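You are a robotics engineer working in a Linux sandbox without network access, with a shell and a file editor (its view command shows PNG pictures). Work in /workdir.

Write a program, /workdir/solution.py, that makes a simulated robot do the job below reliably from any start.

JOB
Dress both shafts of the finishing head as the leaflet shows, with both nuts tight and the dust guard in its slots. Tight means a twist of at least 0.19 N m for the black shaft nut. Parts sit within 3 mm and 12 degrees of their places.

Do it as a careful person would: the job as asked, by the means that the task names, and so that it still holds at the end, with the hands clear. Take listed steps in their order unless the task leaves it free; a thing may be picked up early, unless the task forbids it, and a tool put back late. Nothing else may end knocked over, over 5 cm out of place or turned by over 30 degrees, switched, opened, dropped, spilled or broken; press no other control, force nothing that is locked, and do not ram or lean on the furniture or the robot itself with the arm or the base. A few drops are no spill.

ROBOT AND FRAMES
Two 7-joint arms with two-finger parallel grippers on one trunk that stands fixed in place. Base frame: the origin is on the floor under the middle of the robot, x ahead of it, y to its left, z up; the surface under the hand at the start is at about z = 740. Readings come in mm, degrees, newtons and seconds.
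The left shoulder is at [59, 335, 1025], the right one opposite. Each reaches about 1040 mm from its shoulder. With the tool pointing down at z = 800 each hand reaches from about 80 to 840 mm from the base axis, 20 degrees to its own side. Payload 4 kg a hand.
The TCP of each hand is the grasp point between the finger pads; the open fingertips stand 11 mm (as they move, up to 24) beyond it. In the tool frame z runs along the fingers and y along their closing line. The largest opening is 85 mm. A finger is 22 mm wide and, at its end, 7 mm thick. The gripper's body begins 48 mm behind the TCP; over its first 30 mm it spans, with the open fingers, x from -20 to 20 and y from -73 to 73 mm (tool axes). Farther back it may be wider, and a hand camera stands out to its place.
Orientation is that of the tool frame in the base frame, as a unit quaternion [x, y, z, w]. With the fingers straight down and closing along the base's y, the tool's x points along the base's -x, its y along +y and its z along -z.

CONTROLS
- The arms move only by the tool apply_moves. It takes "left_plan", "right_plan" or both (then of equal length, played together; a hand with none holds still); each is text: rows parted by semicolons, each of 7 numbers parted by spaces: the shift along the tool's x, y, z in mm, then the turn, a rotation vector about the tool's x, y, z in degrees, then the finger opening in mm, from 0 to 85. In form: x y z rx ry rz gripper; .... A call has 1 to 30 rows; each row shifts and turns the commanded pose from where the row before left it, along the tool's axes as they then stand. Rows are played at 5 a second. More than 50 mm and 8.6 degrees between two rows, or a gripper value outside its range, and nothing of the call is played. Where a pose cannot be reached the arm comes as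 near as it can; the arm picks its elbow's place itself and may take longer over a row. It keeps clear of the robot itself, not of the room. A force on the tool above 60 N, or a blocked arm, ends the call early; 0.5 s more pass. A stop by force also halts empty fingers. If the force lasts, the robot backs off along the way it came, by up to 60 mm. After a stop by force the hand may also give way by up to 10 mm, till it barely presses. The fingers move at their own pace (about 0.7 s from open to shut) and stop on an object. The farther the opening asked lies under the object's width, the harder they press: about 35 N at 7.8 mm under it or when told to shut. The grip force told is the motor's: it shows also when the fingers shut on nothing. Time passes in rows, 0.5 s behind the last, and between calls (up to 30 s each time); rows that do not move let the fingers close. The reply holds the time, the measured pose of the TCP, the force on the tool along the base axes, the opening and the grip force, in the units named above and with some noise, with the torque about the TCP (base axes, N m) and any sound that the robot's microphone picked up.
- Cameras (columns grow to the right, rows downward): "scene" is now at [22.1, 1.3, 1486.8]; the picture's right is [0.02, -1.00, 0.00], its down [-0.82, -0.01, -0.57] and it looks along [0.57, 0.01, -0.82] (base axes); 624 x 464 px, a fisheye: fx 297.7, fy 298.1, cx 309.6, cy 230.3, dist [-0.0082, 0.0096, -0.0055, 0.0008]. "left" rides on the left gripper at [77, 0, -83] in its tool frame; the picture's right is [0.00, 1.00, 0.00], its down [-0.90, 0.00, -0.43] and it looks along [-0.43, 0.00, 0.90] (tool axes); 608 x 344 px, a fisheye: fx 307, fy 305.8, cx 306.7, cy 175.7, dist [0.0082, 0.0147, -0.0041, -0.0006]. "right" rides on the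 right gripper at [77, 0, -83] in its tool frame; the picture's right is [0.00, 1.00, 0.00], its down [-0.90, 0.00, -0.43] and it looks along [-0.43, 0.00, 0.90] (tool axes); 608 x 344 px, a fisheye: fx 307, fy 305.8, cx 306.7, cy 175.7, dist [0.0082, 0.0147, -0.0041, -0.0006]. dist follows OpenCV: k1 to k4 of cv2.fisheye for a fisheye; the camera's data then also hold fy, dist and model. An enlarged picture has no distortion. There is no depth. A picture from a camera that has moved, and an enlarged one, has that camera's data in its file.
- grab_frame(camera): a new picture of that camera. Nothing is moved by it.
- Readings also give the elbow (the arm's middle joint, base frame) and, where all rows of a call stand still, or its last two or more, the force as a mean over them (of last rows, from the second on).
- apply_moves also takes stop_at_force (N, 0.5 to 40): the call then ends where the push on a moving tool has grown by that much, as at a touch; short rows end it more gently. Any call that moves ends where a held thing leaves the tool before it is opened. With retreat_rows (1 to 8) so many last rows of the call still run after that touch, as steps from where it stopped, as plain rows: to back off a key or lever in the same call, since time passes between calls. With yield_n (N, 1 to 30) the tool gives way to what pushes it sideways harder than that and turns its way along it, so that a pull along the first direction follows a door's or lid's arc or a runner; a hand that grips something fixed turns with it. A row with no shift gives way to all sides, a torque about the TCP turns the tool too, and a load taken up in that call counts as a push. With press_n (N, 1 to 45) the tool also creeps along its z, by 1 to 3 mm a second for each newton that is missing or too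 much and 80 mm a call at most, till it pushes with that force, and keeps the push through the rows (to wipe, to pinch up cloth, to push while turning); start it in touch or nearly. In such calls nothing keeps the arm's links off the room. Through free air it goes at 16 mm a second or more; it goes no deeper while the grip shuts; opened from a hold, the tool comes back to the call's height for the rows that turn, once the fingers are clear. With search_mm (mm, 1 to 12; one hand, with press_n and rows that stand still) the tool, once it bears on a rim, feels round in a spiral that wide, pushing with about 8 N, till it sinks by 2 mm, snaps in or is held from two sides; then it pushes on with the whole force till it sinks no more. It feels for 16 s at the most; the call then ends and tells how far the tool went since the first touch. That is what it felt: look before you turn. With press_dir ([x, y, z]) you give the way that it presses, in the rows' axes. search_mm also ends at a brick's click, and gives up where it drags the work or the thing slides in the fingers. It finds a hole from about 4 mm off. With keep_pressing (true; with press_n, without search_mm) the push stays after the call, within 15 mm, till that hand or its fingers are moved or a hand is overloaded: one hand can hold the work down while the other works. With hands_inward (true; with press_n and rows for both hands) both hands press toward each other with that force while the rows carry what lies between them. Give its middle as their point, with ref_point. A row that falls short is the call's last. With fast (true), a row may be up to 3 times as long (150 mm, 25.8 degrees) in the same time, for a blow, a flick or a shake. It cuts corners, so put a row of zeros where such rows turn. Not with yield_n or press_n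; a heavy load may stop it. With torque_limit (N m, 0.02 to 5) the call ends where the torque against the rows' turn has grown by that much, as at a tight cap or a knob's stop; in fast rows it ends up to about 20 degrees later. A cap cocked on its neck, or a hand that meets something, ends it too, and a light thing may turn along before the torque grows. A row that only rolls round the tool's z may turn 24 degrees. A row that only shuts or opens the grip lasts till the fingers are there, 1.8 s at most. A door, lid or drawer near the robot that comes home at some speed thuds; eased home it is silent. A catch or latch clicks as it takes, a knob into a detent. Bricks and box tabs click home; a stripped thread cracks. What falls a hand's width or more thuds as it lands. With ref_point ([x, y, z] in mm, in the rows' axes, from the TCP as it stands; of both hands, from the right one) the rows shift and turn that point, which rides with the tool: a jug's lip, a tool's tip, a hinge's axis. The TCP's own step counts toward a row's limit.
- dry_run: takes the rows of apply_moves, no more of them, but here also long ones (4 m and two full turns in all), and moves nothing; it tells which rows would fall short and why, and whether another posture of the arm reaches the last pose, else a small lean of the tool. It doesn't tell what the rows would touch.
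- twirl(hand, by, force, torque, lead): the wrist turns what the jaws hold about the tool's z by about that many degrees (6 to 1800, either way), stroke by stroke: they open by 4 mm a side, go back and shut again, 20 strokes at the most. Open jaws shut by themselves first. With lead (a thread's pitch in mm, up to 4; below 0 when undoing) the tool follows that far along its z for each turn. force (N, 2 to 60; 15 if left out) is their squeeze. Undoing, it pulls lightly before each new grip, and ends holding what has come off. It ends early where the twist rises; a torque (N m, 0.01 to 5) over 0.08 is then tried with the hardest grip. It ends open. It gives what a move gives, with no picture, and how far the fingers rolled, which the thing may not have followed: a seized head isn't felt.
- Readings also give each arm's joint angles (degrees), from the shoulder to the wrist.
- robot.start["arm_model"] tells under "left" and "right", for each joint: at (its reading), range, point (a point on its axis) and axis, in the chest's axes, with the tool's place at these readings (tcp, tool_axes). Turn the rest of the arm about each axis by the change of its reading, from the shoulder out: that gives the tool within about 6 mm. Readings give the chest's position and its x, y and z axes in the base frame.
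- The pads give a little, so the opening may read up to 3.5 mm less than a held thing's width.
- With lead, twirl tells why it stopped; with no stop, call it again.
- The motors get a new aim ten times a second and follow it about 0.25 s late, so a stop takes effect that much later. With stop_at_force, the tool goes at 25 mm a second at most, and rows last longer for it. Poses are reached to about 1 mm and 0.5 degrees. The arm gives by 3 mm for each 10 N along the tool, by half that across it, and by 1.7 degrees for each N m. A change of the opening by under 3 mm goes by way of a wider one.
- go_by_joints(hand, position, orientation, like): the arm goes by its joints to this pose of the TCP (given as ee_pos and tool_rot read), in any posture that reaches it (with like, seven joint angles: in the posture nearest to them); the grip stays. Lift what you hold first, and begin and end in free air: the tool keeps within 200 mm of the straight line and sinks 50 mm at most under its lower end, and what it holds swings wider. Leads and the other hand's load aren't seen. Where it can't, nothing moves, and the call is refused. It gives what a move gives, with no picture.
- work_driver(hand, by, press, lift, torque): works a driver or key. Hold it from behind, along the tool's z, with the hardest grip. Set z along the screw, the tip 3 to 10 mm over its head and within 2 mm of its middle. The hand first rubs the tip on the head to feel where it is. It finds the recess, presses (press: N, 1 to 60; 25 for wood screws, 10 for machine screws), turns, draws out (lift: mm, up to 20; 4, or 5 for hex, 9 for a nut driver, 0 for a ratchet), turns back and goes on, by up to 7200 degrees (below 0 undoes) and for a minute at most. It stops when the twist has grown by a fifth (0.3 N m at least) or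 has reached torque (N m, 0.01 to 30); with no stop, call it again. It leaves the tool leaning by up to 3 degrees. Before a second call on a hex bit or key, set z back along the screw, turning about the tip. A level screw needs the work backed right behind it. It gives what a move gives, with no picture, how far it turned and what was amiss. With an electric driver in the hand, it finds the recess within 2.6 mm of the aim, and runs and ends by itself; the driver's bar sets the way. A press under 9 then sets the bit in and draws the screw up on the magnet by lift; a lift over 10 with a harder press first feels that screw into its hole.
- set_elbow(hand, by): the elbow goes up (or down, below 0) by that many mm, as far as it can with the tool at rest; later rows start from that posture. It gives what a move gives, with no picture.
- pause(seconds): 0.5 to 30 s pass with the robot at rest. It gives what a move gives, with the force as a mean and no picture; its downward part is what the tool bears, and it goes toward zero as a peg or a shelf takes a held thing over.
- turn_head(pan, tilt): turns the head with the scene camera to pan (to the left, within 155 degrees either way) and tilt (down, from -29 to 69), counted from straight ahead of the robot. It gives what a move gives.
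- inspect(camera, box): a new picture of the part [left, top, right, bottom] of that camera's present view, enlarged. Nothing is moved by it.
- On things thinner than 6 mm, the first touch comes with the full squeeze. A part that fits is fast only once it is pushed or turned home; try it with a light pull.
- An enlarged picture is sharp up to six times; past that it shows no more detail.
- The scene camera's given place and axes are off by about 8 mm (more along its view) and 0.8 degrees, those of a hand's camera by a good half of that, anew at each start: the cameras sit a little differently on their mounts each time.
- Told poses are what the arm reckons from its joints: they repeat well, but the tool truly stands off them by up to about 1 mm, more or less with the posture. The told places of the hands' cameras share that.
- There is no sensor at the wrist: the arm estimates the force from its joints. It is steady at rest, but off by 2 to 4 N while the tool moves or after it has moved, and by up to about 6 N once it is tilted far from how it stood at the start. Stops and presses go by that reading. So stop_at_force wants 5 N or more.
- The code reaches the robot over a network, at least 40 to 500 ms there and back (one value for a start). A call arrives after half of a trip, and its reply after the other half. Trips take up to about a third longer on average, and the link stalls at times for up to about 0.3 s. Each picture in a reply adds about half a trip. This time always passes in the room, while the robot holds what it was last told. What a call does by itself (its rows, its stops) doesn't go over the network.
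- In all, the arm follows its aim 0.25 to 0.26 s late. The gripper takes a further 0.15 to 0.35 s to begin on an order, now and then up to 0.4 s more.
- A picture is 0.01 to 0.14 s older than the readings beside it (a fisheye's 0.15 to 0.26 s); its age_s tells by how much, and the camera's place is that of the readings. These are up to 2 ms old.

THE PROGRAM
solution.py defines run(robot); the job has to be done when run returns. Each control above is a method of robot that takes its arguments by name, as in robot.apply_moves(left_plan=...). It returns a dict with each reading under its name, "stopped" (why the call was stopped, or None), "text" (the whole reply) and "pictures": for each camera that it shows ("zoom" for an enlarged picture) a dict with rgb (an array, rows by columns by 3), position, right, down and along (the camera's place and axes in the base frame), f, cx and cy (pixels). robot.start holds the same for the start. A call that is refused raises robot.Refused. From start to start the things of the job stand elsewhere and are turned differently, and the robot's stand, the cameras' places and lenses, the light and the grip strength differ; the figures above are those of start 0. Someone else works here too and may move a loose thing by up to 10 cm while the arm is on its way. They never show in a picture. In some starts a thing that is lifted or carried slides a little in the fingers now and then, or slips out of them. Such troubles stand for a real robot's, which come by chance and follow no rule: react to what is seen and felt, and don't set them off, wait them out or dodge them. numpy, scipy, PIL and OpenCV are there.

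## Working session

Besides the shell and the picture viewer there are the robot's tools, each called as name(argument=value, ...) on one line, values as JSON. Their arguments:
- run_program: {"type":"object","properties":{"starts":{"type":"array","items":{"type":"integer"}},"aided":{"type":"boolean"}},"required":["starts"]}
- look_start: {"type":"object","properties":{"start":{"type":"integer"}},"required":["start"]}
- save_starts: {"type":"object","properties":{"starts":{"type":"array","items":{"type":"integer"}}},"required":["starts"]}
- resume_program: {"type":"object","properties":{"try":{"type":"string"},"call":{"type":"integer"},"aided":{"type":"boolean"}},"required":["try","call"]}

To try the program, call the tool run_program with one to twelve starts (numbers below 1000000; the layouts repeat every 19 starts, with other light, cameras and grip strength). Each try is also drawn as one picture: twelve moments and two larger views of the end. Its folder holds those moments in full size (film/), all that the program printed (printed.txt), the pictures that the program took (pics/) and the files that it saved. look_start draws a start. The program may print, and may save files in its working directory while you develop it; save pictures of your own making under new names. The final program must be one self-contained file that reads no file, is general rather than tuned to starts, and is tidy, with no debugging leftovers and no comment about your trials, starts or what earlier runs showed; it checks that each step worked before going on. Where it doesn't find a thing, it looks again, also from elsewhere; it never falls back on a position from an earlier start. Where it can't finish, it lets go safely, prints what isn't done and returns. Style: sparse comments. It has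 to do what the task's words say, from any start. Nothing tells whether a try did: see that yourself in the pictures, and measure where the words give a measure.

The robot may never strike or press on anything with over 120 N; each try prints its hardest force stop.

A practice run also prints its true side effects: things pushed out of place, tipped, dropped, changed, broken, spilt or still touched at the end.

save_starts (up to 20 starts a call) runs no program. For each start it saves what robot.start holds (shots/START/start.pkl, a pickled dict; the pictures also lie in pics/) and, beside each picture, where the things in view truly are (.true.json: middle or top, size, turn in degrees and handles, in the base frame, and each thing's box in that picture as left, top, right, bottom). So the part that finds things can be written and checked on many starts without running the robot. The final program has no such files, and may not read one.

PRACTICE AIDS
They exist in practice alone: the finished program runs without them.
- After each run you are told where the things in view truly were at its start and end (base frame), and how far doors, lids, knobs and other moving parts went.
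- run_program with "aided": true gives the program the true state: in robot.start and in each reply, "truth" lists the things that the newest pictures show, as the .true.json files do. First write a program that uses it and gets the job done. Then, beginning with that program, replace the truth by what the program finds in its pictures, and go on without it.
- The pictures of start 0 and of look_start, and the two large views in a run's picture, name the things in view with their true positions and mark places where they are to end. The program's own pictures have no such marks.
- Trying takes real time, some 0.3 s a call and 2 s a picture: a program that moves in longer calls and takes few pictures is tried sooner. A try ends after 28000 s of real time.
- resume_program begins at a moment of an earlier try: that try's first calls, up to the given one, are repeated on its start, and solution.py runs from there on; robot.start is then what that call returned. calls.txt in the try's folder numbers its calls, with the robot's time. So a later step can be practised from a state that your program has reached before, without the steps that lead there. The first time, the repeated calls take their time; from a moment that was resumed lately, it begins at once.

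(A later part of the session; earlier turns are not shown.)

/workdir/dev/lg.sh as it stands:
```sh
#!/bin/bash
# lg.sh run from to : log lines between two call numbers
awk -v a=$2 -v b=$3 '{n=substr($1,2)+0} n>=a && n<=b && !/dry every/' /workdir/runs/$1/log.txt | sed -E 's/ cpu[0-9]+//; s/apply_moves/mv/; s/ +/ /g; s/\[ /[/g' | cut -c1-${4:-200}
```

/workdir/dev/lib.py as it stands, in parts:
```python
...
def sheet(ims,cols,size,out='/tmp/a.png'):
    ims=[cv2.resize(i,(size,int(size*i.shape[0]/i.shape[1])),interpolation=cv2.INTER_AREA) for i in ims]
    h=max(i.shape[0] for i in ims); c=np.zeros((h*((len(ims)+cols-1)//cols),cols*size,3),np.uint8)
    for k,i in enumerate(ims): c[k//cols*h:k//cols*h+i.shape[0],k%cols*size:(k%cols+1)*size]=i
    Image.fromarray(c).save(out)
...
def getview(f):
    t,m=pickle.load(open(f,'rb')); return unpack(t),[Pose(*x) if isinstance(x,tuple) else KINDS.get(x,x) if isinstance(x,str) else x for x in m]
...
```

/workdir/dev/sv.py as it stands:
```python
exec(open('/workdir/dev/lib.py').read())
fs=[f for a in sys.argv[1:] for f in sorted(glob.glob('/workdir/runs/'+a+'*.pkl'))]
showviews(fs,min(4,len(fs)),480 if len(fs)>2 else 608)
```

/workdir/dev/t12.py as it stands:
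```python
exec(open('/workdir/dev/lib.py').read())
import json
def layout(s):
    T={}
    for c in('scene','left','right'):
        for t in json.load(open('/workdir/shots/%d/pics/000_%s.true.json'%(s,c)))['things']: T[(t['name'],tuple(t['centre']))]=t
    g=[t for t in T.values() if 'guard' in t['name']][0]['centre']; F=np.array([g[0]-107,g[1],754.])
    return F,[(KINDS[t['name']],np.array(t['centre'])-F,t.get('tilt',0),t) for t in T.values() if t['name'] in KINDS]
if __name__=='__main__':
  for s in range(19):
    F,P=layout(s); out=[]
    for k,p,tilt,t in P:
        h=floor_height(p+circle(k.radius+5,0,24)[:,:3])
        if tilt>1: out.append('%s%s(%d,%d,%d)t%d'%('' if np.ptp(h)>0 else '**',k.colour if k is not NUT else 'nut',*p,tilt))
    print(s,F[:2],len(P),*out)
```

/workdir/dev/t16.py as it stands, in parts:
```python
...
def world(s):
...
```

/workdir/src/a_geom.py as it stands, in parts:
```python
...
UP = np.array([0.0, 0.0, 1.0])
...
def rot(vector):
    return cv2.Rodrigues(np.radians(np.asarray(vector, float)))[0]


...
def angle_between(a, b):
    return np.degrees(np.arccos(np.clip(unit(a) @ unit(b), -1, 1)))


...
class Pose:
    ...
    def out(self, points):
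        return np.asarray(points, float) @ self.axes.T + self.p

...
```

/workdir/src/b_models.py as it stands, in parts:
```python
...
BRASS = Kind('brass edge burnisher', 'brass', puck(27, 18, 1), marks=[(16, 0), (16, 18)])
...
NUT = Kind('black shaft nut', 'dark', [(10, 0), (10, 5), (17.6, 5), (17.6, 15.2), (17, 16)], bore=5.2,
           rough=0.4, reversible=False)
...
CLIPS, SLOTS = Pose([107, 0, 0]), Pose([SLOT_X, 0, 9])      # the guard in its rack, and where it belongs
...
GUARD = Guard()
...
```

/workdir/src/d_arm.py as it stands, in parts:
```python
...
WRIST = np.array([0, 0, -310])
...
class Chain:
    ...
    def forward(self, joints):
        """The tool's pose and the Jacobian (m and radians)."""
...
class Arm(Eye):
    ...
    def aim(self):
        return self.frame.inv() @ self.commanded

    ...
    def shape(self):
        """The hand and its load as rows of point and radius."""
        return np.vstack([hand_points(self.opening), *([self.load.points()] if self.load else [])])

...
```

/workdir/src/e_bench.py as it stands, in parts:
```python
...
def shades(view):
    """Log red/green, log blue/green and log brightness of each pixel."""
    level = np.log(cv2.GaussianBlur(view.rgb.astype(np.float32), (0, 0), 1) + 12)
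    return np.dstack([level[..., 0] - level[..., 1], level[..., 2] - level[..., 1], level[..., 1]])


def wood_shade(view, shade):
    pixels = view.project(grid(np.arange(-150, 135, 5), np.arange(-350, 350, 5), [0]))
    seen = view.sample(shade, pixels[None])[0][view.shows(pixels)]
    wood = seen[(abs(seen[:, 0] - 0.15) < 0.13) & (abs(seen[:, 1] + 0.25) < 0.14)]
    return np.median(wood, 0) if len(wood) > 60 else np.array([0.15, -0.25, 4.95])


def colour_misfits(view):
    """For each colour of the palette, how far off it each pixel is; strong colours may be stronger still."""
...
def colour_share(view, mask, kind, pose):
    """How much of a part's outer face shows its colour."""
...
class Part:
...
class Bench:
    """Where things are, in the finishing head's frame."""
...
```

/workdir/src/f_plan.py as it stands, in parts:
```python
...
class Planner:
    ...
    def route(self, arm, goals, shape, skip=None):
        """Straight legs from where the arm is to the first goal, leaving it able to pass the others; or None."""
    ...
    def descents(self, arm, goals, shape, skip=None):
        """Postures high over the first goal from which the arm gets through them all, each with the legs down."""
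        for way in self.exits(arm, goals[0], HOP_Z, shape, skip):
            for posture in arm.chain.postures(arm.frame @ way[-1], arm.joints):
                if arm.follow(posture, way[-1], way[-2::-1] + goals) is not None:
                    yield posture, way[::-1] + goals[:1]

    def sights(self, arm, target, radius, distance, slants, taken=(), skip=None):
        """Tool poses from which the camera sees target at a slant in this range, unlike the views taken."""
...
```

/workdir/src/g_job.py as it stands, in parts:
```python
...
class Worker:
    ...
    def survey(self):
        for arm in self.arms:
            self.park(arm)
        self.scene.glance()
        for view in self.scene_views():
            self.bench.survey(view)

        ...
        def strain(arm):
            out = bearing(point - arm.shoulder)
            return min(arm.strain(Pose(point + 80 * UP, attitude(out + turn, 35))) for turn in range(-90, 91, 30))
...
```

run_program(starts=[8,3,7,0], aided=true)

```text
start 8: the program ran to its end; ended at 114 s after 74 calls; force stops 0; side effects: none; picture: runs/029_start8/film.png
truly, at the start (base frame, mm): steel flange middle [543.0, 212.0, 758.0], turned 95.0 degrees; red scouring drum middle [629.0, 304.0, 770.0], turned -7.0 degrees; orange spacer middle [589.0, -138.0, 760.0], turned -71.0 degrees; blue scouring drum middle [501.0, 359.0, 770.0], turned -79.0 degrees; orange spacer middle [532.0, -163.0, 760.0], turned 140.0 degrees; brass edge burnisher middle [590.0, 386.0, 761.0], turned 172.0 degrees; steel flange middle [451.0, 227.0, 757.0], turned -177.0 degrees; steel flange middle [482.0, 57.0, 758.0], turned -180.0 degrees; black bristle wheel middle [765.0, -264.0, 768.0], turned 17.0 degrees;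 white cloth mop middle [465.0, -311.0, 769.0], turned 61.0 degrees; orange spacer middle [622.0, -255.0, 760.0], turned 71.0 degrees; green felt wheel middle [432.0, -151.0, 763.0], turned 175.0 degrees; steel flange middle [729.0, 220.0, 758.0], turned -19.0 degrees; yellow dust guard middle [722.0, 20.0, 806.0], turned -90.0 degrees; black shaft nut middle [416.0, 140.0, 748.0], turned 23.0 degrees; black shaft nut middle [424.0, -19.0, 748.0], turned -77.0 degrees
truly, at the end (base frame, mm): steel flange middle [543.0, 212.0, 758.0], turned 95.0 degrees; red scouring drum middle [629.0, 304.0, 770.0], turned -7.0 degrees; orange spacer middle [589.0, -138.0, 760.0], turned -71.0 degrees; blue scouring drum middle [501.0, 359.0, 770.0], turned -79.0 degrees; orange spacer middle [532.0, -163.0, 760.0], turned 140.0 degrees; brass edge burnisher middle [590.0, 386.0, 761.0], turned 172.0 degrees; steel flange middle [451.0, 227.0, 757.0], turned -177.0 degrees; steel flange middle [482.0, 57.0, 758.0], turned -180.0 degrees; black bristle wheel middle [765.0, -264.0, 768.0], turned 17.0 degrees; orange spacer middle [764.0, -61.0, 754.0], turned -102.0 degrees; white cloth mop middle [465.0, -311.0, 769.0], turned 61.0 degrees; orange spacer middle [622.0, -255.0, 760.0], turned 71.0 degrees; green felt wheel middle [432.0, -151.0, 763.0], turned 175.0 degrees; steel flange middle [729.0, 220.0, 758.0], turned -19.0 degrees; yellow dust guard middle [722.0, 20.0, 806.0], turned -90.0 degrees; black shaft nut middle [416.0, 140.0, 748.0], turned 23.0 degrees
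[71 106s cpu14 p22] TROUBLE the left arm finds no clear way
Stopped because the left arm finds no clear way.
Not done: the steel flange on the left shaft; the steel flange on the right shaft; the red scouring drum on the left shaft; the black bristle wheel on the right shaft; the orange spacer on the left shaft; the orange spacer on the right shaft; the blue scouring drum on the left shaft; the white cloth mop on the right shaft; the orange spacer on the left shaft; the orange spacer on the right shaft; the brass edge burnisher on the left shaft; the green felt wheel on the right shaft; the steel flange on the left shaft; the steel flange on the right shaft; the black shaft nut on the left shaft; the black shaft nut on the right shaft; the dust guard in its slots.
[74 114s cpu14 p22] end

start 3: the program ran to its end; ended at 276 s after 152 calls; force stops 0; side effects: none; picture: runs/029_start3/film.png
truly, at the start (base frame, mm): steel flange middle [339.0, 34.0, 753.0], turned 121.0 degrees; red scouring drum middle [527.0, 301.0, 770.0], turned 55.0 degrees; orange spacer middle [417.0, 151.0, 760.0], turned 71.0 degrees; blue scouring drum middle [336.0, 296.0, 764.0], turned -49.0 degrees; orange spacer middle [512.0, -295.0, 760.0], turned 21.0 degrees; brass edge burnisher middle [509.0, 206.0, 763.0], turned -97.0 degrees; steel flange middle [339.0, 111.0, 753.0], turned -156.0 degrees; steel flange middle [503.0, 138.0, 758.0], turned -178.0 degrees; black bristle wheel middle [606.0, -326.0, 770.0], turned 1.0 degrees; orange spacer middle [460.0, -384.0, 760.0], turned 109.0 degrees; white cloth mop middle [350.0, -379.0, 768.0], turned -10.0 degrees; orange spacer middle [517.0, -418.0, 746.0], turned 110.0 degrees; green felt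 wheel middle [419.0, -249.0, 768.0], turned 136.0 degrees; steel flange middle [427.0, 256.0, 758.0], turned -121.0 degrees; yellow dust guard middle [622.0, -30.0, 806.0], turned -90.0 degrees; black shaft nut middle [332.0, 209.0, 748.0], turned 49.0 degrees
truly, at the end (base frame, mm): steel flange middle [339.0, 34.0, 753.0], turned 121.0 degrees; red scouring drum middle [527.0, 301.0, 770.0], turned 55.0 degrees; orange spacer middle [417.0, 151.0, 760.0], turned 71.0 degrees; blue scouring drum middle [336.0, 296.0, 764.0], turned -49.0 degrees; orange spacer middle [512.0, -295.0, 760.0], turned 21.0 degrees; brass edge burnisher middle [509.0, 206.0, 763.0], turned -97.0 degrees; steel flange middle [339.0, 111.0, 753.0], turned -156.0 degrees; steel flange middle [503.0, 138.0, 758.0], turned -178.0 degrees; black bristle wheel middle [606.0, -326.0, 770.0], turned 1.0 degrees; orange spacer middle [460.0, -384.0, 760.0], turned 109.0 degrees; white cloth mop middle [350.0, -379.0, 768.0], turned -10.0 degrees; orange spacer middle [517.0, -418.0, 746.0], turned 110.0 degrees; green felt wheel middle [419.0, -249.0, 768.0], turned 136.0 degrees; steel flange middle [427.0, 256.0, 758.0], turned -121.0 degrees; yellow dust guard middle [622.0, -30.0, 806.0], turned -90.0 degrees; black shaft nut middle [332.0, 209.0, 748.0], turned 49.0 degrees
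[79 125s cpu13 p23] nut 0 [-90.  -29.3   0. ] tilt 0.1 yaw 0 [0. 0. 1.] 0.77
[93 170s cpu29 p23] TROUBLE the left arm did not arrive: stopped in row 30 (left hand): the held thing left the tool; the commanded pose is now the measured one
[94 171s cpu29 p23] TROUBLE the black shaft nut slipped out of the fingers
[102 181s cpu31 p25] nut 1 [-110.1   13.4    0. ] tilt 0.0 yaw -0 [ 0. -0.  1.] 0.72
[126 235s cpu52 p27] nut 2 [-124.2   91.8   17.6] tilt 90.3 yaw -20 [ 0.3  0.9 -0. ] 0.73
[149 270s cpu56 p29] nut 3 [100.8 159.5   0. ] tilt 0.0 yaw 0 [ 0. -0.  1.] 0.72
[149 270s cpu56 p29] direct
Not done: the steel flange on the left shaft; the steel flange on the right shaft; the red scouring drum on the left shaft; the black bristle wheel on the right shaft; the orange spacer on the left shaft; the orange spacer on the right shaft; the blue scouring drum on the left shaft; the white cloth mop on the right shaft; the orange spacer on the left shaft; the orange spacer on the right shaft; the brass edge burnisher on the left shaft; the green felt wheel on the right shaft; the steel flange on the left shaft; the steel flange on the right shaft; the black shaft nut on the left shaft; the black shaft nut on the right shaft; the dust guard in its slots.
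[152 276s cpu56 p29] end

start 7: the program ran to its end; ended at 311 s after 175 calls; force stops 0; side effects: none; picture: runs/029_start7/film.png
truly, at the start (base frame, mm): steel flange middle [470.0, 74.0, 758.0], turned 77.0 degrees; red scouring drum middle [642.0, 304.0, 770.0], turned 161.0 degrees; orange spacer middle [551.0, -224.0, 760.0], turned -180.0 degrees; blue scouring drum middle [391.0, 281.0, 766.0], turned 170.0 degrees; orange spacer middle [369.0, -150.0, 746.0], turned 152.0 degrees; brass edge burnisher middle [555.0, 306.0, 763.0], turned 25.0 degrees; steel flange middle [493.0, 169.0, 758.0], turned 66.0 degrees; steel flange middle [387.0, 156.0, 752.0], turned 173.0 degrees; black bristle wheel middle [639.0, -343.0, 770.0], turned 179.0 degrees; orange spacer middle [522.0, -397.0, 756.0], turned -20.0 degrees; white cloth mop middle [418.0, -397.0, 768.0], turned -166.0 degrees; orange spacer middle [699.0, -223.0, 760.0], turned -54.0 degrees; green felt wheel middle [460.0, -210.0, 768.0], turned -55.0 degrees; steel flange middle [681.0, 156.0, 758.0], turned -10.0 degrees; yellow dust guard middle [672.0, -30.0, 806.0], turned -90.0 degrees; black shaft nut middle [584.0, 193.0, 762.0], turned -122.0 degrees
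truly, at the end (base frame, mm): steel flange middle [470.0, 74.0, 758.0], turned 77.0 degrees; red scouring drum middle [642.0, 304.0, 770.0], turned 161.0 degrees; orange spacer middle [551.0, -224.0, 760.0], turned -180.0 degrees; blue scouring drum middle [391.0, 281.0, 766.0], turned 170.0 degrees; orange spacer middle [369.0, -150.0, 746.0], turned 152.0 degrees; brass edge burnisher middle [555.0, 306.0, 763.0], turned 25.0 degrees; steel flange middle [493.0, 169.0, 758.0], turned 66.0 degrees; steel flange middle [387.0, 156.0, 752.0], turned 173.0 degrees; black bristle wheel middle [639.0, -343.0, 770.0], turned 179.0 degrees; orange spacer middle [522.0, -397.0, 756.0], turned -20.0 degrees; white cloth mop middle [418.0, -397.0, 768.0], turned -166.0 degrees; orange spacer middle [699.0, -223.0, 760.0], turned -54.0 degrees; green felt wheel middle [460.0, -210.0, 768.0], turned -55.0 degrees; steel flange middle [681.0, 156.0, 758.0], turned -10.0 degrees; yellow dust guard middle [672.0, -30.0, 806.0], turned -90.0 degrees; black shaft nut middle [606.0, 129.0, 762.0], turned -114.0 degrees
[78 130s cpu16 p23] nut 0 [ 19.6 223.    0. ] tilt 0.0 yaw -0 [-0.  0.  1.] 0.77
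[101 177s cpu33 p25] nut 1 [-79.5 271.1  17.5] tilt 90.1 yaw -20 [ 0.3  0.9 -0. ] 0.79
[126 218s cpu37 p27] nut 2 [ 40.5 159.8  16.1] tilt 179.7 yaw 180 [-0.  0. -1.] 0.72
[149 266s cpu54 p29] nut 3 [-75.8 291.6  18. ] tilt 91.6 yaw 1 [-0.  1. -0.] 0.76
[172 302s cpu57 p31] nut 4 [ 40.8 159.    0. ] tilt 0.0 yaw -0 [ 0. -0.  1.] 0.74
[172 302s cpu57 p31] direct
Not done: the steel flange on the left shaft; the steel flange on the right shaft; the red scouring drum on the left shaft; the black bristle wheel on the right shaft; the orange spacer on the left shaft; the orange spacer on the right shaft; the blue scouring drum on the left shaft; the white cloth mop on the right shaft; the orange spacer on the left shaft; the orange spacer on the right shaft; the brass edge burnisher on the left shaft; the green felt wheel on the right shaft; the steel flange on the left shaft; the steel flange on the right shaft; the black shaft nut on the left shaft; the black shaft nut on the right shaft; the dust guard in its slots.
[175 311s cpu57 p31] end

start 0: the program ran to its end; ended at 290 s after 151 calls; force stops 0; side effects: none; picture: runs/029_start0/film.png
truly, at the start (base frame, mm): steel flange middle [439.0, -102.0, 753.0], turned 57.0 degrees; red scouring drum middle [713.0, 184.0, 770.0], turned -106.0 degrees; orange spacer middle [697.0, -270.0, 760.0], turned -62.0 degrees; blue scouring drum middle [466.0, 289.0, 768.0], turned 10.0 degrees; orange spacer middle [593.0, -412.0, 760.0], turned 53.0 degrees; brass edge burnisher middle [602.0, 230.0, 763.0], turned -55.0 degrees; steel flange middle [437.0, 126.0, 752.0], turned 154.0 degrees; steel flange middle [596.0, 105.0, 758.0], turned -107.0 degrees; black bristle wheel middle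 [484.0, -451.0, 768.0], turned -146.0 degrees; orange spacer middle [691.0, -345.0, 760.0], turned 61.0 degrees; white cloth mop middle [814.0, -195.0, 755.0], turned 96.0 degrees; orange spacer middle [769.0, -398.0, 755.0], turned -95.0 degrees; green felt wheel middle [486.0, -288.0, 768.0], turned 73.0 degrees; steel flange middle [709.0, 102.0, 758.0], turned 31.0 degrees; yellow dust guard middle [722.0, -80.0, 806.0], turned -90.0 degrees; black shaft nut middle [522.0, 76.0, 762.0], turned -93.0 degrees
truly, at the end (base frame, mm): steel flange middle [439.0, -102.0, 753.0], turned 57.0 degrees; red scouring drum middle [713.0, 184.0, 770.0], turned -106.0 degrees; orange spacer middle [697.0, -270.0, 760.0], turned -62.0 degrees; blue scouring drum middle [466.0, 289.0, 768.0], turned 10.0 degrees; orange spacer middle [593.0, -412.0, 760.0], turned 53.0 degrees; brass edge burnisher middle [602.0, 230.0, 763.0], turned -55.0 degrees; steel flange middle [437.0, 126.0, 752.0], turned 154.0 degrees; steel flange middle [596.0, 105.0, 758.0], turned -107.0 degrees; black bristle wheel middle [484.0, -451.0, 768.0], turned -146.0 degrees; orange spacer middle [691.0, -345.0, 760.0], turned 61.0 degrees; white cloth mop middle [814.0, -195.0, 755.0], turned 96.0 degrees; orange spacer middle [769.0, -398.0, 755.0], turned -95.0 degrees; green felt wheel middle [486.0, -288.0, 768.0], turned 73.0 degrees; steel flange middle [709.0, 102.0, 758.0], turned 31.0 degrees; yellow dust guard middle [722.0, -80.0, 806.0], turned -90.0 degrees; black shaft nut middle [522.0, 76.0, 762.0], turned -93.0 degrees
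[75 131s cpu16 p23] nut 0 [ -35.  -236.1    0. ] tilt 0.0 yaw -0 [ 0. -0.  1.] 0.80
[99 182s cpu28 p25] nut 1 [-128.4 -131.7   17.7] tilt 90.4 yaw 9 [-0.2  1.  -0. ] 0.76
[122 222s cpu32 p27] nut 2 [-100.3   99.8   16.1] tilt 179.6 yaw 60 [-0. -0. -1.] 0.72
[148 281s cpu44 p29] nut 3 [-92.9 156.1   0. ] tilt 0.0 yaw -0 [ 0. -0.  1.] 0.80
[148 281s cpu45 p29] direct
Not done: the steel flange on the left shaft; the steel flange on the right shaft; the red scouring drum on the left shaft; the black bristle wheel on the right shaft; the orange spacer on the left shaft; the orange spacer on the right shaft; the blue scouring drum on the left shaft; the white cloth mop on the right shaft; the orange spacer on the left shaft; the orange spacer on the right shaft; the brass edge burnisher on the left shaft; the green felt wheel on the right shaft; the steel flange on the left shaft; the steel flange on the right shaft; the black shaft nut on the left shaft; the black shaft nut on the right shaft; the dust guard in its slots.
[151 290s cpu45 p29] end
```

```bash
cd /workdir; cat /tmp/o1 /tmp/o2 | cut -c1-200; bash dev/lg.sh 029_start8 66 80 230; echo; bash dev/lg.sh 029_start0 122 150 190; echo; bash dev/lg.sh 029_start3 84 96 190
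```

```text
028_start0/v025_ex1.pkl dark 0.67 (array([-115.25,   28.5 ,   20.02]), array([ 0.16, -0.99,  0.  ])) old (array([-112.22,   12.13,   -0.11]), array([-0.,  0.,  1.]))
028_start3/v025_ex1.pkl dark 0.00 None old (array([-239.22,  106.53,  -12.59]), array([-0.09, -1.  , -0.01]))
028_start3/v029_ex1.pkl dark 0.62 (array([ -97.32, -146.98,   17.86]), array([-0.18,  0.98, -0.  ])) old (array([-100.01, -134.21,   -0.03]), array([-0., -0.,  1.]))
028_start3/v042_ex1.pkl dark 0.28 (array([-206.55,  -61.14,    9.06]), array([-1.  , -0.  , -0.04])) old (array([-237.21,  -56.53,    3.1 ]), array([ 1.  , -0.  ,  0.05]))
028_start7/v025_ex1.pkl dark 0.69 (array([-77.21, 287.09,  16.98]), array([-0.34, -0.94,  0.  ])) old (array([-80.49, 271.11,  -0.09]), array([-0.,  0.,  1.]))
028_start7/v029_ex1.pkl dark 0.61 (array([-87.17, 254.93,  15.96]), array([ 0.01, -0.01, -1.  ])) old (array([-86.47, 255.05,  -0.26]), array([ 0., -0.,  1.]))
028_start8/v025_ex1.pkl dark 0.68 (array([-122.5 ,  147.18,   17.69]), array([ 0.18, -0.98, -0.  ])) old (array([-119.95,  137.68,   -0.05]), array([-0.,  0.,  1.]))
028_start8/v027_ex1.pkl dark 0.00 None old (array([-212.51,  -84.64,   11.27]), array([-0.97, -0.  ,  0.26]))
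027_start8/v031_ex1.pkl red 0.00 None old None
027_start9/v056_ex1.pkl orange 0.00 None old None
172
025_start15/v032_ex1.pkl red 0.00 None old None
025_start15/v080_ex1.pkl steel 0.48 (array([-194.3 ,  182.33,  -14.99]), array([ 0., -0.,  1.])) old (array([-194.3 ,  182.33,  -14.99]), array([ 0., -0.,  1.]))
025_start4/v120_ex1.pkl steel 0.46 (array([-43.75,  65.57,   1.26]), array([-0.11,  0.08,  0.99])) old (array([-43.75,  65.57,   1.26]), array([-0.11,  0.08,  0.99]))
025_start4/v140_ex1.pkl steel 0.41 (array([-31.07,  65.28,  11.62]), array([-0.28,  0.05,  0.96])) old (array([-31.07,  65.28,  11.62]), array([-0.28,  0.05,  0.96]))
025_start5/v029_ex1.pkl steel 0.00 None old None
025_start4/v100_seat.pkl steel 0.00 None old [ -0.07  67.58 178.52]
025_start4/v118_seat.pkl steel 0.00 None old [ -0.05  68.17 179.37]
025_start4/v124_seat.pkl steel 0.00 None old [ -0.04  67.8  178.9 ]
024_start30/v039_ex1.pkl orange 0.00 None old None
024_start30/v067_ex1.pkl orange 0.00 None old None
321
[67 91s p21] survey blue[-114 339 16]0.82 red[14 284 16]0.84 brass[-24 367 6]0.83 steel[-164 208 3]0.67 steel[113 200 5]0.56 steel[-72 192 5]0.63 dark[-199 120 -6]0.76 steel[-133 37 5]0.68 dark[-191 -39 -6]0.75 orange[-26 -158 6]0
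[69 104s p21] mv l [118.8 5.3 117.7] F [1.6 -0.5 0.2] w 85.3 0.1 j [2 62 -34 51 5 55 58] 
[71 106s p22] TROUBLE the left arm finds no clear way
[73 109s p22] mv l [118.9 4.7 319.5] F [0.4 0.8 -0.9] w 85.3 0.1 j [9 58 -33 18 4 88 53] 
[74 114s p22] go_by_joints l [-185.4 700.1 330.8] F [-1.5 -2.4 -1.2] w 85.3 0.0 j [-46 14 2 89 -2 52 3] 
[74 114s p22] end

[122 222s p27] examined black shaft nut right [-100.3 99.8 16.1] tilt 179.6 yaw 60 0.72
[122 222s p27] nut 2 [-100.3 99.8 16.1] tilt 179.6 yaw 60 [-0. -0. -1.] 0.72
[122 222s p27] plan black shaft nut left ('left', 'relay', np.float64(2.5), 'lean 40', array([-100.3, 99.7, 8.1]), array([-80. , 232. , 18.5]))
[122 222s p27] plan black shaft nut left ('left', 'relay', np.float64(2.5), 'lean 40', array([-100.3, 99.7, 8.1]), array([-80. , 232. , 18.5]))
[124 236s p27] mv r [-119.5 77.5 319.8] F [-1.9 -0.1 0. ] w 85.2 0.1 j [33 22 -3 76 -3 67 15] 
[125 240s p27] go_by_joints r [-185.6 -640.6 330.3] F [-0.9 0.9 1.1] w 85.2 0.1 j [-46 14 2 89 -2 53 3] 
[127 245s p27] mv l [-101.5 104.8 92.1] F [-3.1 0.7 2.5] w 45.2 0.0 j [14 36 -23 124 -17 -19 30] 
[129 248s p27] mv l [-105.1 104.3 58.6] F [-3.2 1.3 1.8] w 45.2 0.0 j [14 42 -23 125 -15 -26 30] 
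[130 250s p27] mv l {'stop_at_force': 9} [-105. 103.8 28.7] F [-2.4 1.1 0.9] w 45.2 0.1 j [13 48 -25 125 -16 -31 32] 
[131 251s p27] mv l [-105. 103.9 28.8] F [-3. 1.2 0.7] w 36.0 34.2 j [13 48 -25 125 -16 -31 32] 
[132 253s p27] mv l [-104.6 104.3 58.7] F [-2.2 0. -0.2] w 36.0 34.1 j [13 42 -25 125 -18 -26 32] 
[133 255s p27] mv l [-104.7 103.9 93.2] F [-1. 1.8 0.9] w 36.0 33.9 j [13 36 -24 124 -20 -19 32] 
[135 260s p27] mv l [-63.2 218.8 73.8] F [-1.3 -0.4 -0.9] w 36.0 34.1 j [54 64 25 67 21 79 53] 
[137 263s p27] mv l [-63.8 219.4 38.4] F [-3.3 -0.6 -0.5] w 36.0 33.9 j [55 67 25 67 20 76 52] 
[138 265s p27] mv l {'stop_at_force': 7} [-63.2 219.7 25. ] F [-2.8 0.5 5.7] w 36.0 34.7 j [54 69 25 66 20 76 51] 
[139 267s p27] mv l [-63.2 219.7 24.9] F [-1.8 0.2 0.3] w 45.2 0.0 j [55 69 25 66 20 76 51] 
[140 268s p27] mv l [-63.4 219. 82.5] F [-3.5 -1.3 -1.3] w 45.2 0.0 j [55 63 25 67 21 79 54] 
[140 268s p27] plan black shaft nut left ('left', 'relay', np.float64(1.6), 'lean 55', array([-59.6, 240.3, 18.6]), array([-100., 60., 1.]))
[142 273s p27] mv l [-49.8 218.6 154. ] F [-2.7 1.1 0.3] w 85.2 0.1 j [31 38 18 79 -12 64 49] 
[146 280s p28] mv l [-97. 156.9 85.9] F [-1.8 1. 1. ] w 85.2 0.0 j [39 41 18 88 -14 53 43] 
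[148 281s p29] examined black shaft nut left [-92.9 156.1 0. ] tilt 0.0 yaw -0 0.80
[148 281s p29] nut 3 [-92.9 156.1 0. ] tilt 0.0 yaw -0 [0. -0. 1.] 0.80
[148 281s p29] plan black shaft nut left ('left', '', np.float64(2.9), 'lean 0', array([-92.8, 156.1, 8. ]), array([0. , 68. , 49.3]))
[148 281s p29] direct
[150 285s p29] mv l [-96.6 157.9 320.2] F [-3.4 1.6 -2.2] w 85.2 0.1 j [39 30 20 62 -10 89 38] 

[84 153s p23] mv l [-92.2 -23.6 93.4] F [1.3 0.9 0.6] w 45.1 0.1 j [-3 49 -55 122 -51 -16 95] 
[86 155s p23] mv l [-92.4 -23.4 58.5] F [2.1 1.9 -0.2] w 45.1 0.1 j [-4 56 -56 123 -44 -22 93] 
[87 157s p23] mv l {'stop_at_force': 9} [-92.1 -23.6 29.4] F [1.3 2.2 -0.4] w 45.1 0.1 j [-4 62 -57 123 -40 -27 93] 
[88 158s p23] mv l [-92.2 -23.7 29.5] F [1.9 2.1 -0.4] w 35.3 28.3 j [-4 62 -57 123 -40 -27 93] 
[89 160s p23] mv l [-92.4 -22.9 58.8] F [0. 2.8 -1.4] w 35.3 28.3 j [-4 56 -56 123 -44 -22 93] 
[90 161s p23] mv l [-91.8 -22.8 94.1] F [1.2 1. -0.9] w 35.3 28.6 j [-3 48 -55 122 -51 -16 95] 
[92 169s p23] mv l [-95.8 78.4 137.7] F [1.4 2.2 0. ] w 25.2 0.1 j [15 33 7 113 -62 57 -13] stopped in row 30 (left hand): the held thing left the tool; the commanded heard: thud
[93 170s p23] TROUBLE the left arm did not arrive: stopped in row 30 (left hand): the held thing left the tool; the commanded pose is now the measured one
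[94 171s p23] mv l [-95.8 78.2 138. ] F [2. 2.1 -0.4] w 45.1 0.0 j [15 33 7 113 -62 57 -13] 
[94 171s p23] TROUBLE the black shaft nut slipped out of the fingers
[94 171s p23] plan black shaft nut left ('left', '', np.float64(2.9), 'lean 0', array([-95.8, 78.2, 8. ]), array([0. , 68. , 49.3]))
[96 175s p23] mv l [-70.6 82.9 143.5] F [1.5 1.3 -1.2] w 85.3 0.0 j [46 31 16 94 -10 56 -24] 
```

```bash
cd /workdir; cat > dev/t38.py <<'E'
import sys; argv=sys.argv; sys.argv=argv[:1]
exec(open('/workdir/dev/t16.py').read())
arms,b=world(8); pl=Planner(b); arm=arms[0]
j=np.array([2,62,-34,51,5,55,58.]); arm.link.readings['left_joint angles']=j; arm.commanded=arm.chain.forward(j)[0]; print(arm.aim.p)
part=min(b.parts,key=lambda p:np.linalg.norm(p.middle-[148,-81,0])); print(part.middle)
class V: camera=arm.aim@arm.lens
for k,p in enumerate(islice(pl.sights(arm,part.middle,16,166,(0,25),[V],part),30)):
    print(k,p.p.round(),'lean %.0f'%angle_between(p.z,-UP),'slant %.0f'%angle_between(p.out(arm.lens.p)-part.middle,UP),'span %.0f'%np.linalg.norm(p.out(WRIST)-arm.shoulder),'%.1f'%arm.strain(p),pl.route(arm,[p],arm.shape()) is not None,any(pl.descents(arm,[p],arm.shape())))
E
python3 dev/t38.py; python3 dev/sv.py 029_start0/v029 029_start0/v027
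```

```text
[119.26   3.   120.77]
[ -26. -158.    6.]
0 [ -73. -124.   71.] lean 15 slant 2 span 578 0.3 True True
1 [ -48. -151.   69.] lean 15 slant 10 span 623 0.5 True True
2 [ -85. -115.   54.] lean 30 slant 17 span 484 0.4 True True
3 [ -63. -147.   60.] lean 30 slant 5 span 543 0.8 True True
4 [ -82. -142.   71.] lean 15 slant 2 span 594 0.6 True True
5 [ -75. -144.   49.] lean 45 slant 20 span 480 1.0 True True
6 [ -49. -159.   69.] lean 15 slant 10 span 647 0.8 True True
7 [ -28. -146.  128.] lean 15 slant 10 span 651 0.2 True True
8 [ -96. -138.   54.] lean 30 slant 17 span 515 0.9 True True
9 [ -29. -152.   73.] lean 0 slant 25 span 710 1.5 False True
10 [ -65. -160.   60.] lean 30 slant 5 span 593 1.2 True True
11 [ -27. -152.   73.] lean 0 slant 25 span 711 1.6 True True
12 [ -63. -147.   84.] lean 0 slant 13 span 683 1.0 True True
13 [-76. -84. 112.] lean 30 slant 17 span 485 0.0 True True
14 [ -42. -158.   61.] lean 30 slant 3 span 605 1.1 True True
15 [ -84. -162.   71.] lean 15 slant 2 span 627 1.0 True True
16 [ -61. -132.  120.] lean 30 slant 5 span 523 0.4 True True
17 [ -15. -172.  120.] lean 15 slant 18 span 663 0.3 True True
18 [ -24. -152.   73.] lean 0 slant 25 span 712 1.9 True True
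19 [ -84. -116.  105.] lean 45 slant 20 span 422 0.5 True True
20 [ -77. -161.   49.] lean 45 slant 20 span 556 1.6 True True
21 [ -21. -175.  120.] lean 15 slant 18 span 673 0.6 True True
22 [ -55. -160.   55.] lean 45 slant 12 span 565 1.4 True True
23 [ -99. -163.   54.] lean 30 slant 17 span 576 1.3 True True
24 [ -59. -134.  114.] lean 45 slant 12 span 453 0.4 True True
25 [ -62. -173.   60.] lean 30 slant 5 span 656 1.6 True True
26 [ -74. -123.  131.] lean 15 slant 2 span 590 0.3 True True
27 [ -65. -160.   84.] lean 0 slant 13 span 691 1.4 True True
28 [ -48. -167.   69.] lean 15 slant 10 span 678 1.6 True True
29 [ -99. -105.  112.] lean 30 slant 17 span 477 0.4 True True
```

View /tmp/a.png

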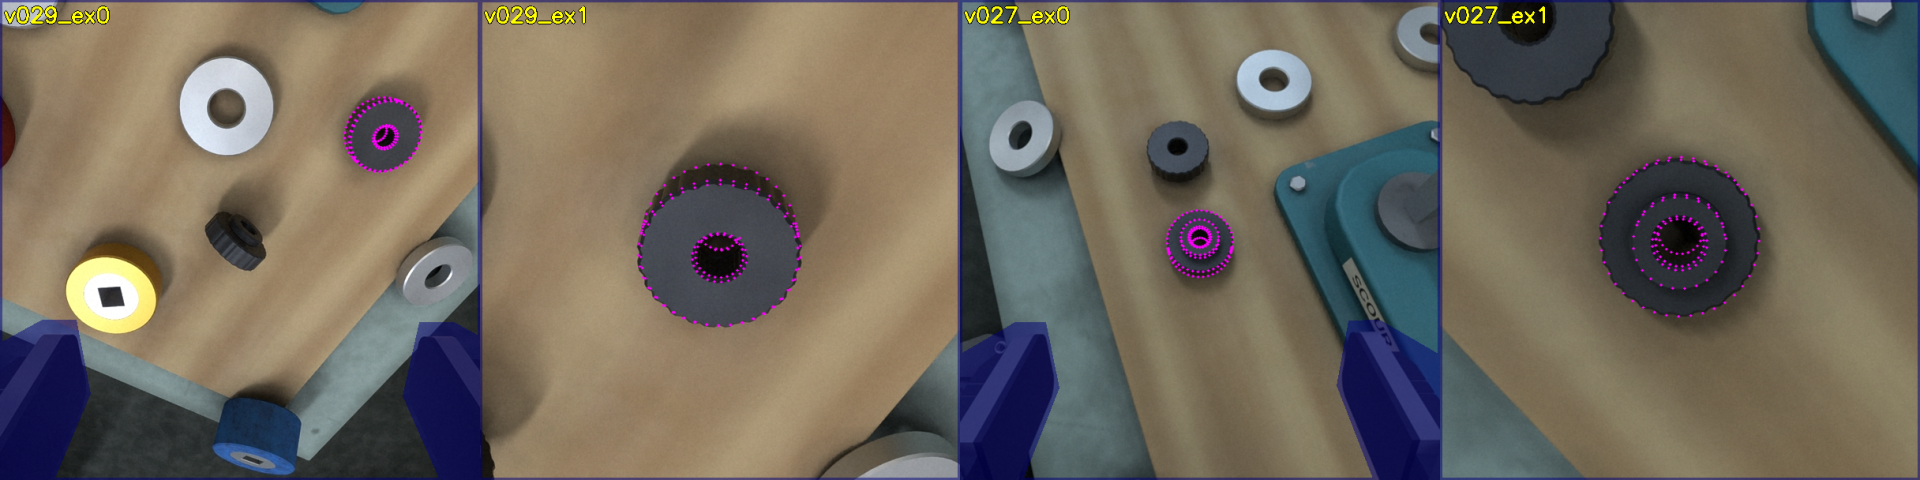

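```bash
cd /workdir; sed -i 's/^part=min.*/part=Part(SPACER,Pose([148,-81,-6]),1); b.parts.append(part)/' dev/t38.py; python3 dev/t38.py | head -24; cat > dev/t39.py <<'E'
exec(open('/workdir/dev/lib.py').read())
v,m=getview('/workdir/runs/029_start0/v029_ex0.pkl')
b=Bench(); b.guard=Part(GUARD,CLIPS); b.leaflet=Pose([230,150,-14],rot([0,30.5,0]))
_l=locate
def locate(views,kind,middle,radius,axes):
    r=_l(views,kind,middle,radius,axes)
    if kind is NUT: print(middle,len(axes),'%.2f'%r[0],r[1] and (r[1].out(kind.middle),r[1].z, colour_share(v,M,kind,r[1])))
    return r
mf=colour_misfits(v); least=np.minimum(np.min(list(mf.values()),axis=0),9); M=mf['dark']<least+4
print([(p.kind.colour,p.middle,p.credit) for p in b.survey(v)])
sheet([v.rgb,(np.dstack([mf['dark']<=least,M,mf['dark']<25])*255).astype(np.uint8)],2,608)
E
python3 dev/t39.py
```

```text
[119.26   3.   120.77]
[-98. 156.   5.] 1 0.76 (array([-93.25, 156.06,   8.  ]), array([0., 0., 1.]), np.float32(1.0))
[-62. 250.   5.] 1 0.29 (array([-59.27, 249.86,   8.  ]), array([-0., -0.,  1.]), np.float32(0.53333336))
[-62. 250.   5.] 48 0.47 (array([-59.16, 241.25,  15.  ]), array([0.29, 0.68, 0.67]), np.float32(0.9967448))
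[-62. 250.   5.] 43 0.71 (array([-57.87, 239.3 ,  18.  ]), array([0.19, 0.98, 0.  ]), np.float32(0.3999349))
[-62. 250.   5.] 18 0.39 (array([-57.12, 244.09,  16.  ]), array([-0.55, -0.14, -0.82]), np.float32(0.68821615))
[('blue', array([-151.2 ,  373.08,   12.  ]), np.float64(0.529953358014236)), ('steel', array([-18.97, 184.74,   5.  ]), np.float64(0.562829815469345)), ('steel', array([-178.7 ,  206.39,   -2.  ]), np.float64(0.6583952247844493)), ('dark', array([-93.25, 156.06,   8.  ]), np.float64(0.7573706187225117))]
```

View /tmp/a.png

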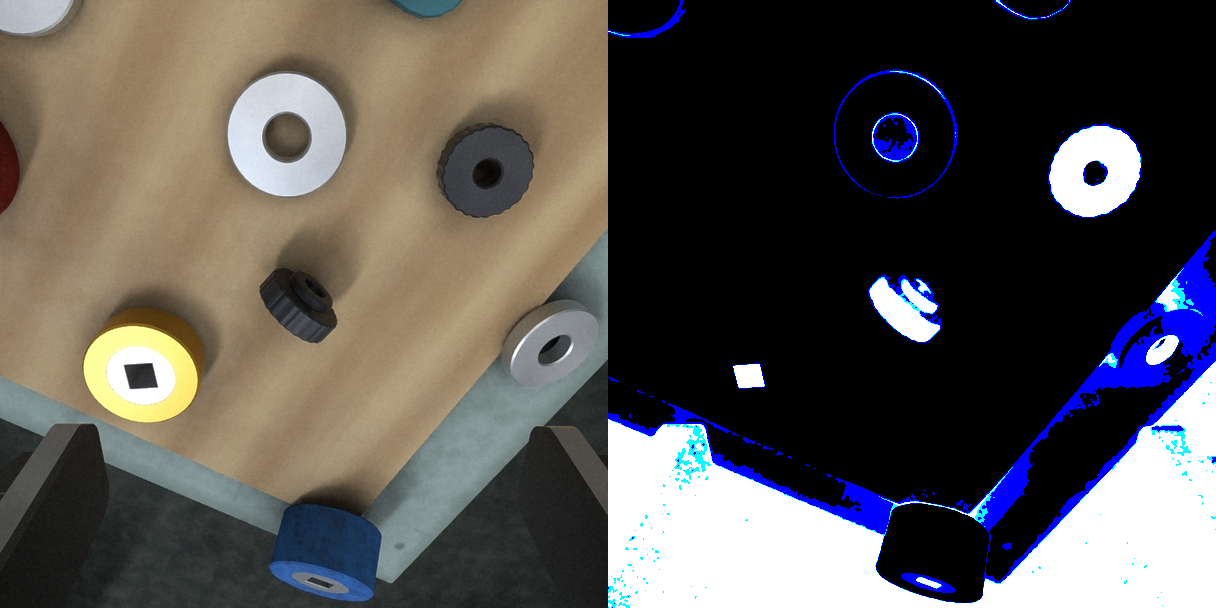

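```bash
cd /workdir; cat >> dev/t39.py <<'E'
sh=shades(v); w=wood_shade(v,sh)
for u in ((140,330),(100,370),(185,385),(150,320),(315,290),(300,280)): print(u,v.rgb[u[1],u[0]],sh[u[1],u[0]]-w,{k:round(float(x[u[1],u[0]]),1) for k,x in mf.items() if x[u[1],u[0]]<40})
_l2=_l
def locate(views,kind,middle,radius,axes):
    r=_l2(views,kind,middle,radius,axes)
    if kind is BRASS: print(middle,len(axes),'%.2f'%r[0],r[1] and (r[1].out(kind.middle),r[1].z, colour_share(v,mf['brass']<least+4,kind,r[1])))
    return r
b.survey(v)
E
python3 dev/t39.py | tail -12
```

```text
[-98. 156.   5.] 1 0.76 (array([-93.25, 156.06,   8.  ]), array([0., 0., 1.]), np.float32(1.0))
[-62. 250.   5.] 1 0.29 (array([-59.27, 249.86,   8.  ]), array([-0., -0.,  1.]), np.float32(0.53333336))
[-62. 250.   5.] 48 0.47 (array([-59.16, 241.25,  15.  ]), array([0.29, 0.68, 0.67]), np.float32(0.9967448))
[-62. 250.   5.] 43 0.71 (array([-57.87, 239.3 ,  18.  ]), array([0.19, 0.98, 0.  ]), np.float32(0.3999349))
[-62. 250.   5.] 18 0.39 (array([-57.12, 244.09,  16.  ]), array([-0.55, -0.14, -0.82]), np.float32(0.68821615))
[('blue', array([-151.2 ,  373.08,   12.  ]), np.float64(0.529953358014236)), ('steel', array([-18.97, 184.74,   5.  ]), np.float64(0.562829815469345)), ('steel', array([-178.7 ,  206.39,   -2.  ]), np.float64(0.6583952247844493)), ('dark', array([-93.25, 156.06,   8.  ]), np.float64(0.7573706187225117))]
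(140, 330) [255 255 155] [-0.13 -0.24  0.62] {'wood': 30.6, 'brass': 26.2}
(100, 370) [254 254 159] [-0.13 -0.22  0.61] {'wood': 27.3, 'brass': 28.9}
(185, 385) [253 235 120] [-0.07 -0.41  0.55] {'orange': 29.2, 'brass': 8.6}
(150, 320) [85 58 16] [ 0.19 -0.67 -0.72] {'orange': 10.6, 'brass': 2.5}
(315, 290) [15 17 18] [-0.17  0.23 -1.63] {'dark': 8.8}
(300, 280) [36 32 26] [-0.05  0.08 -1.18] {'wood': 18.7, 'dark': 17.7, 'red': 39.3}
```

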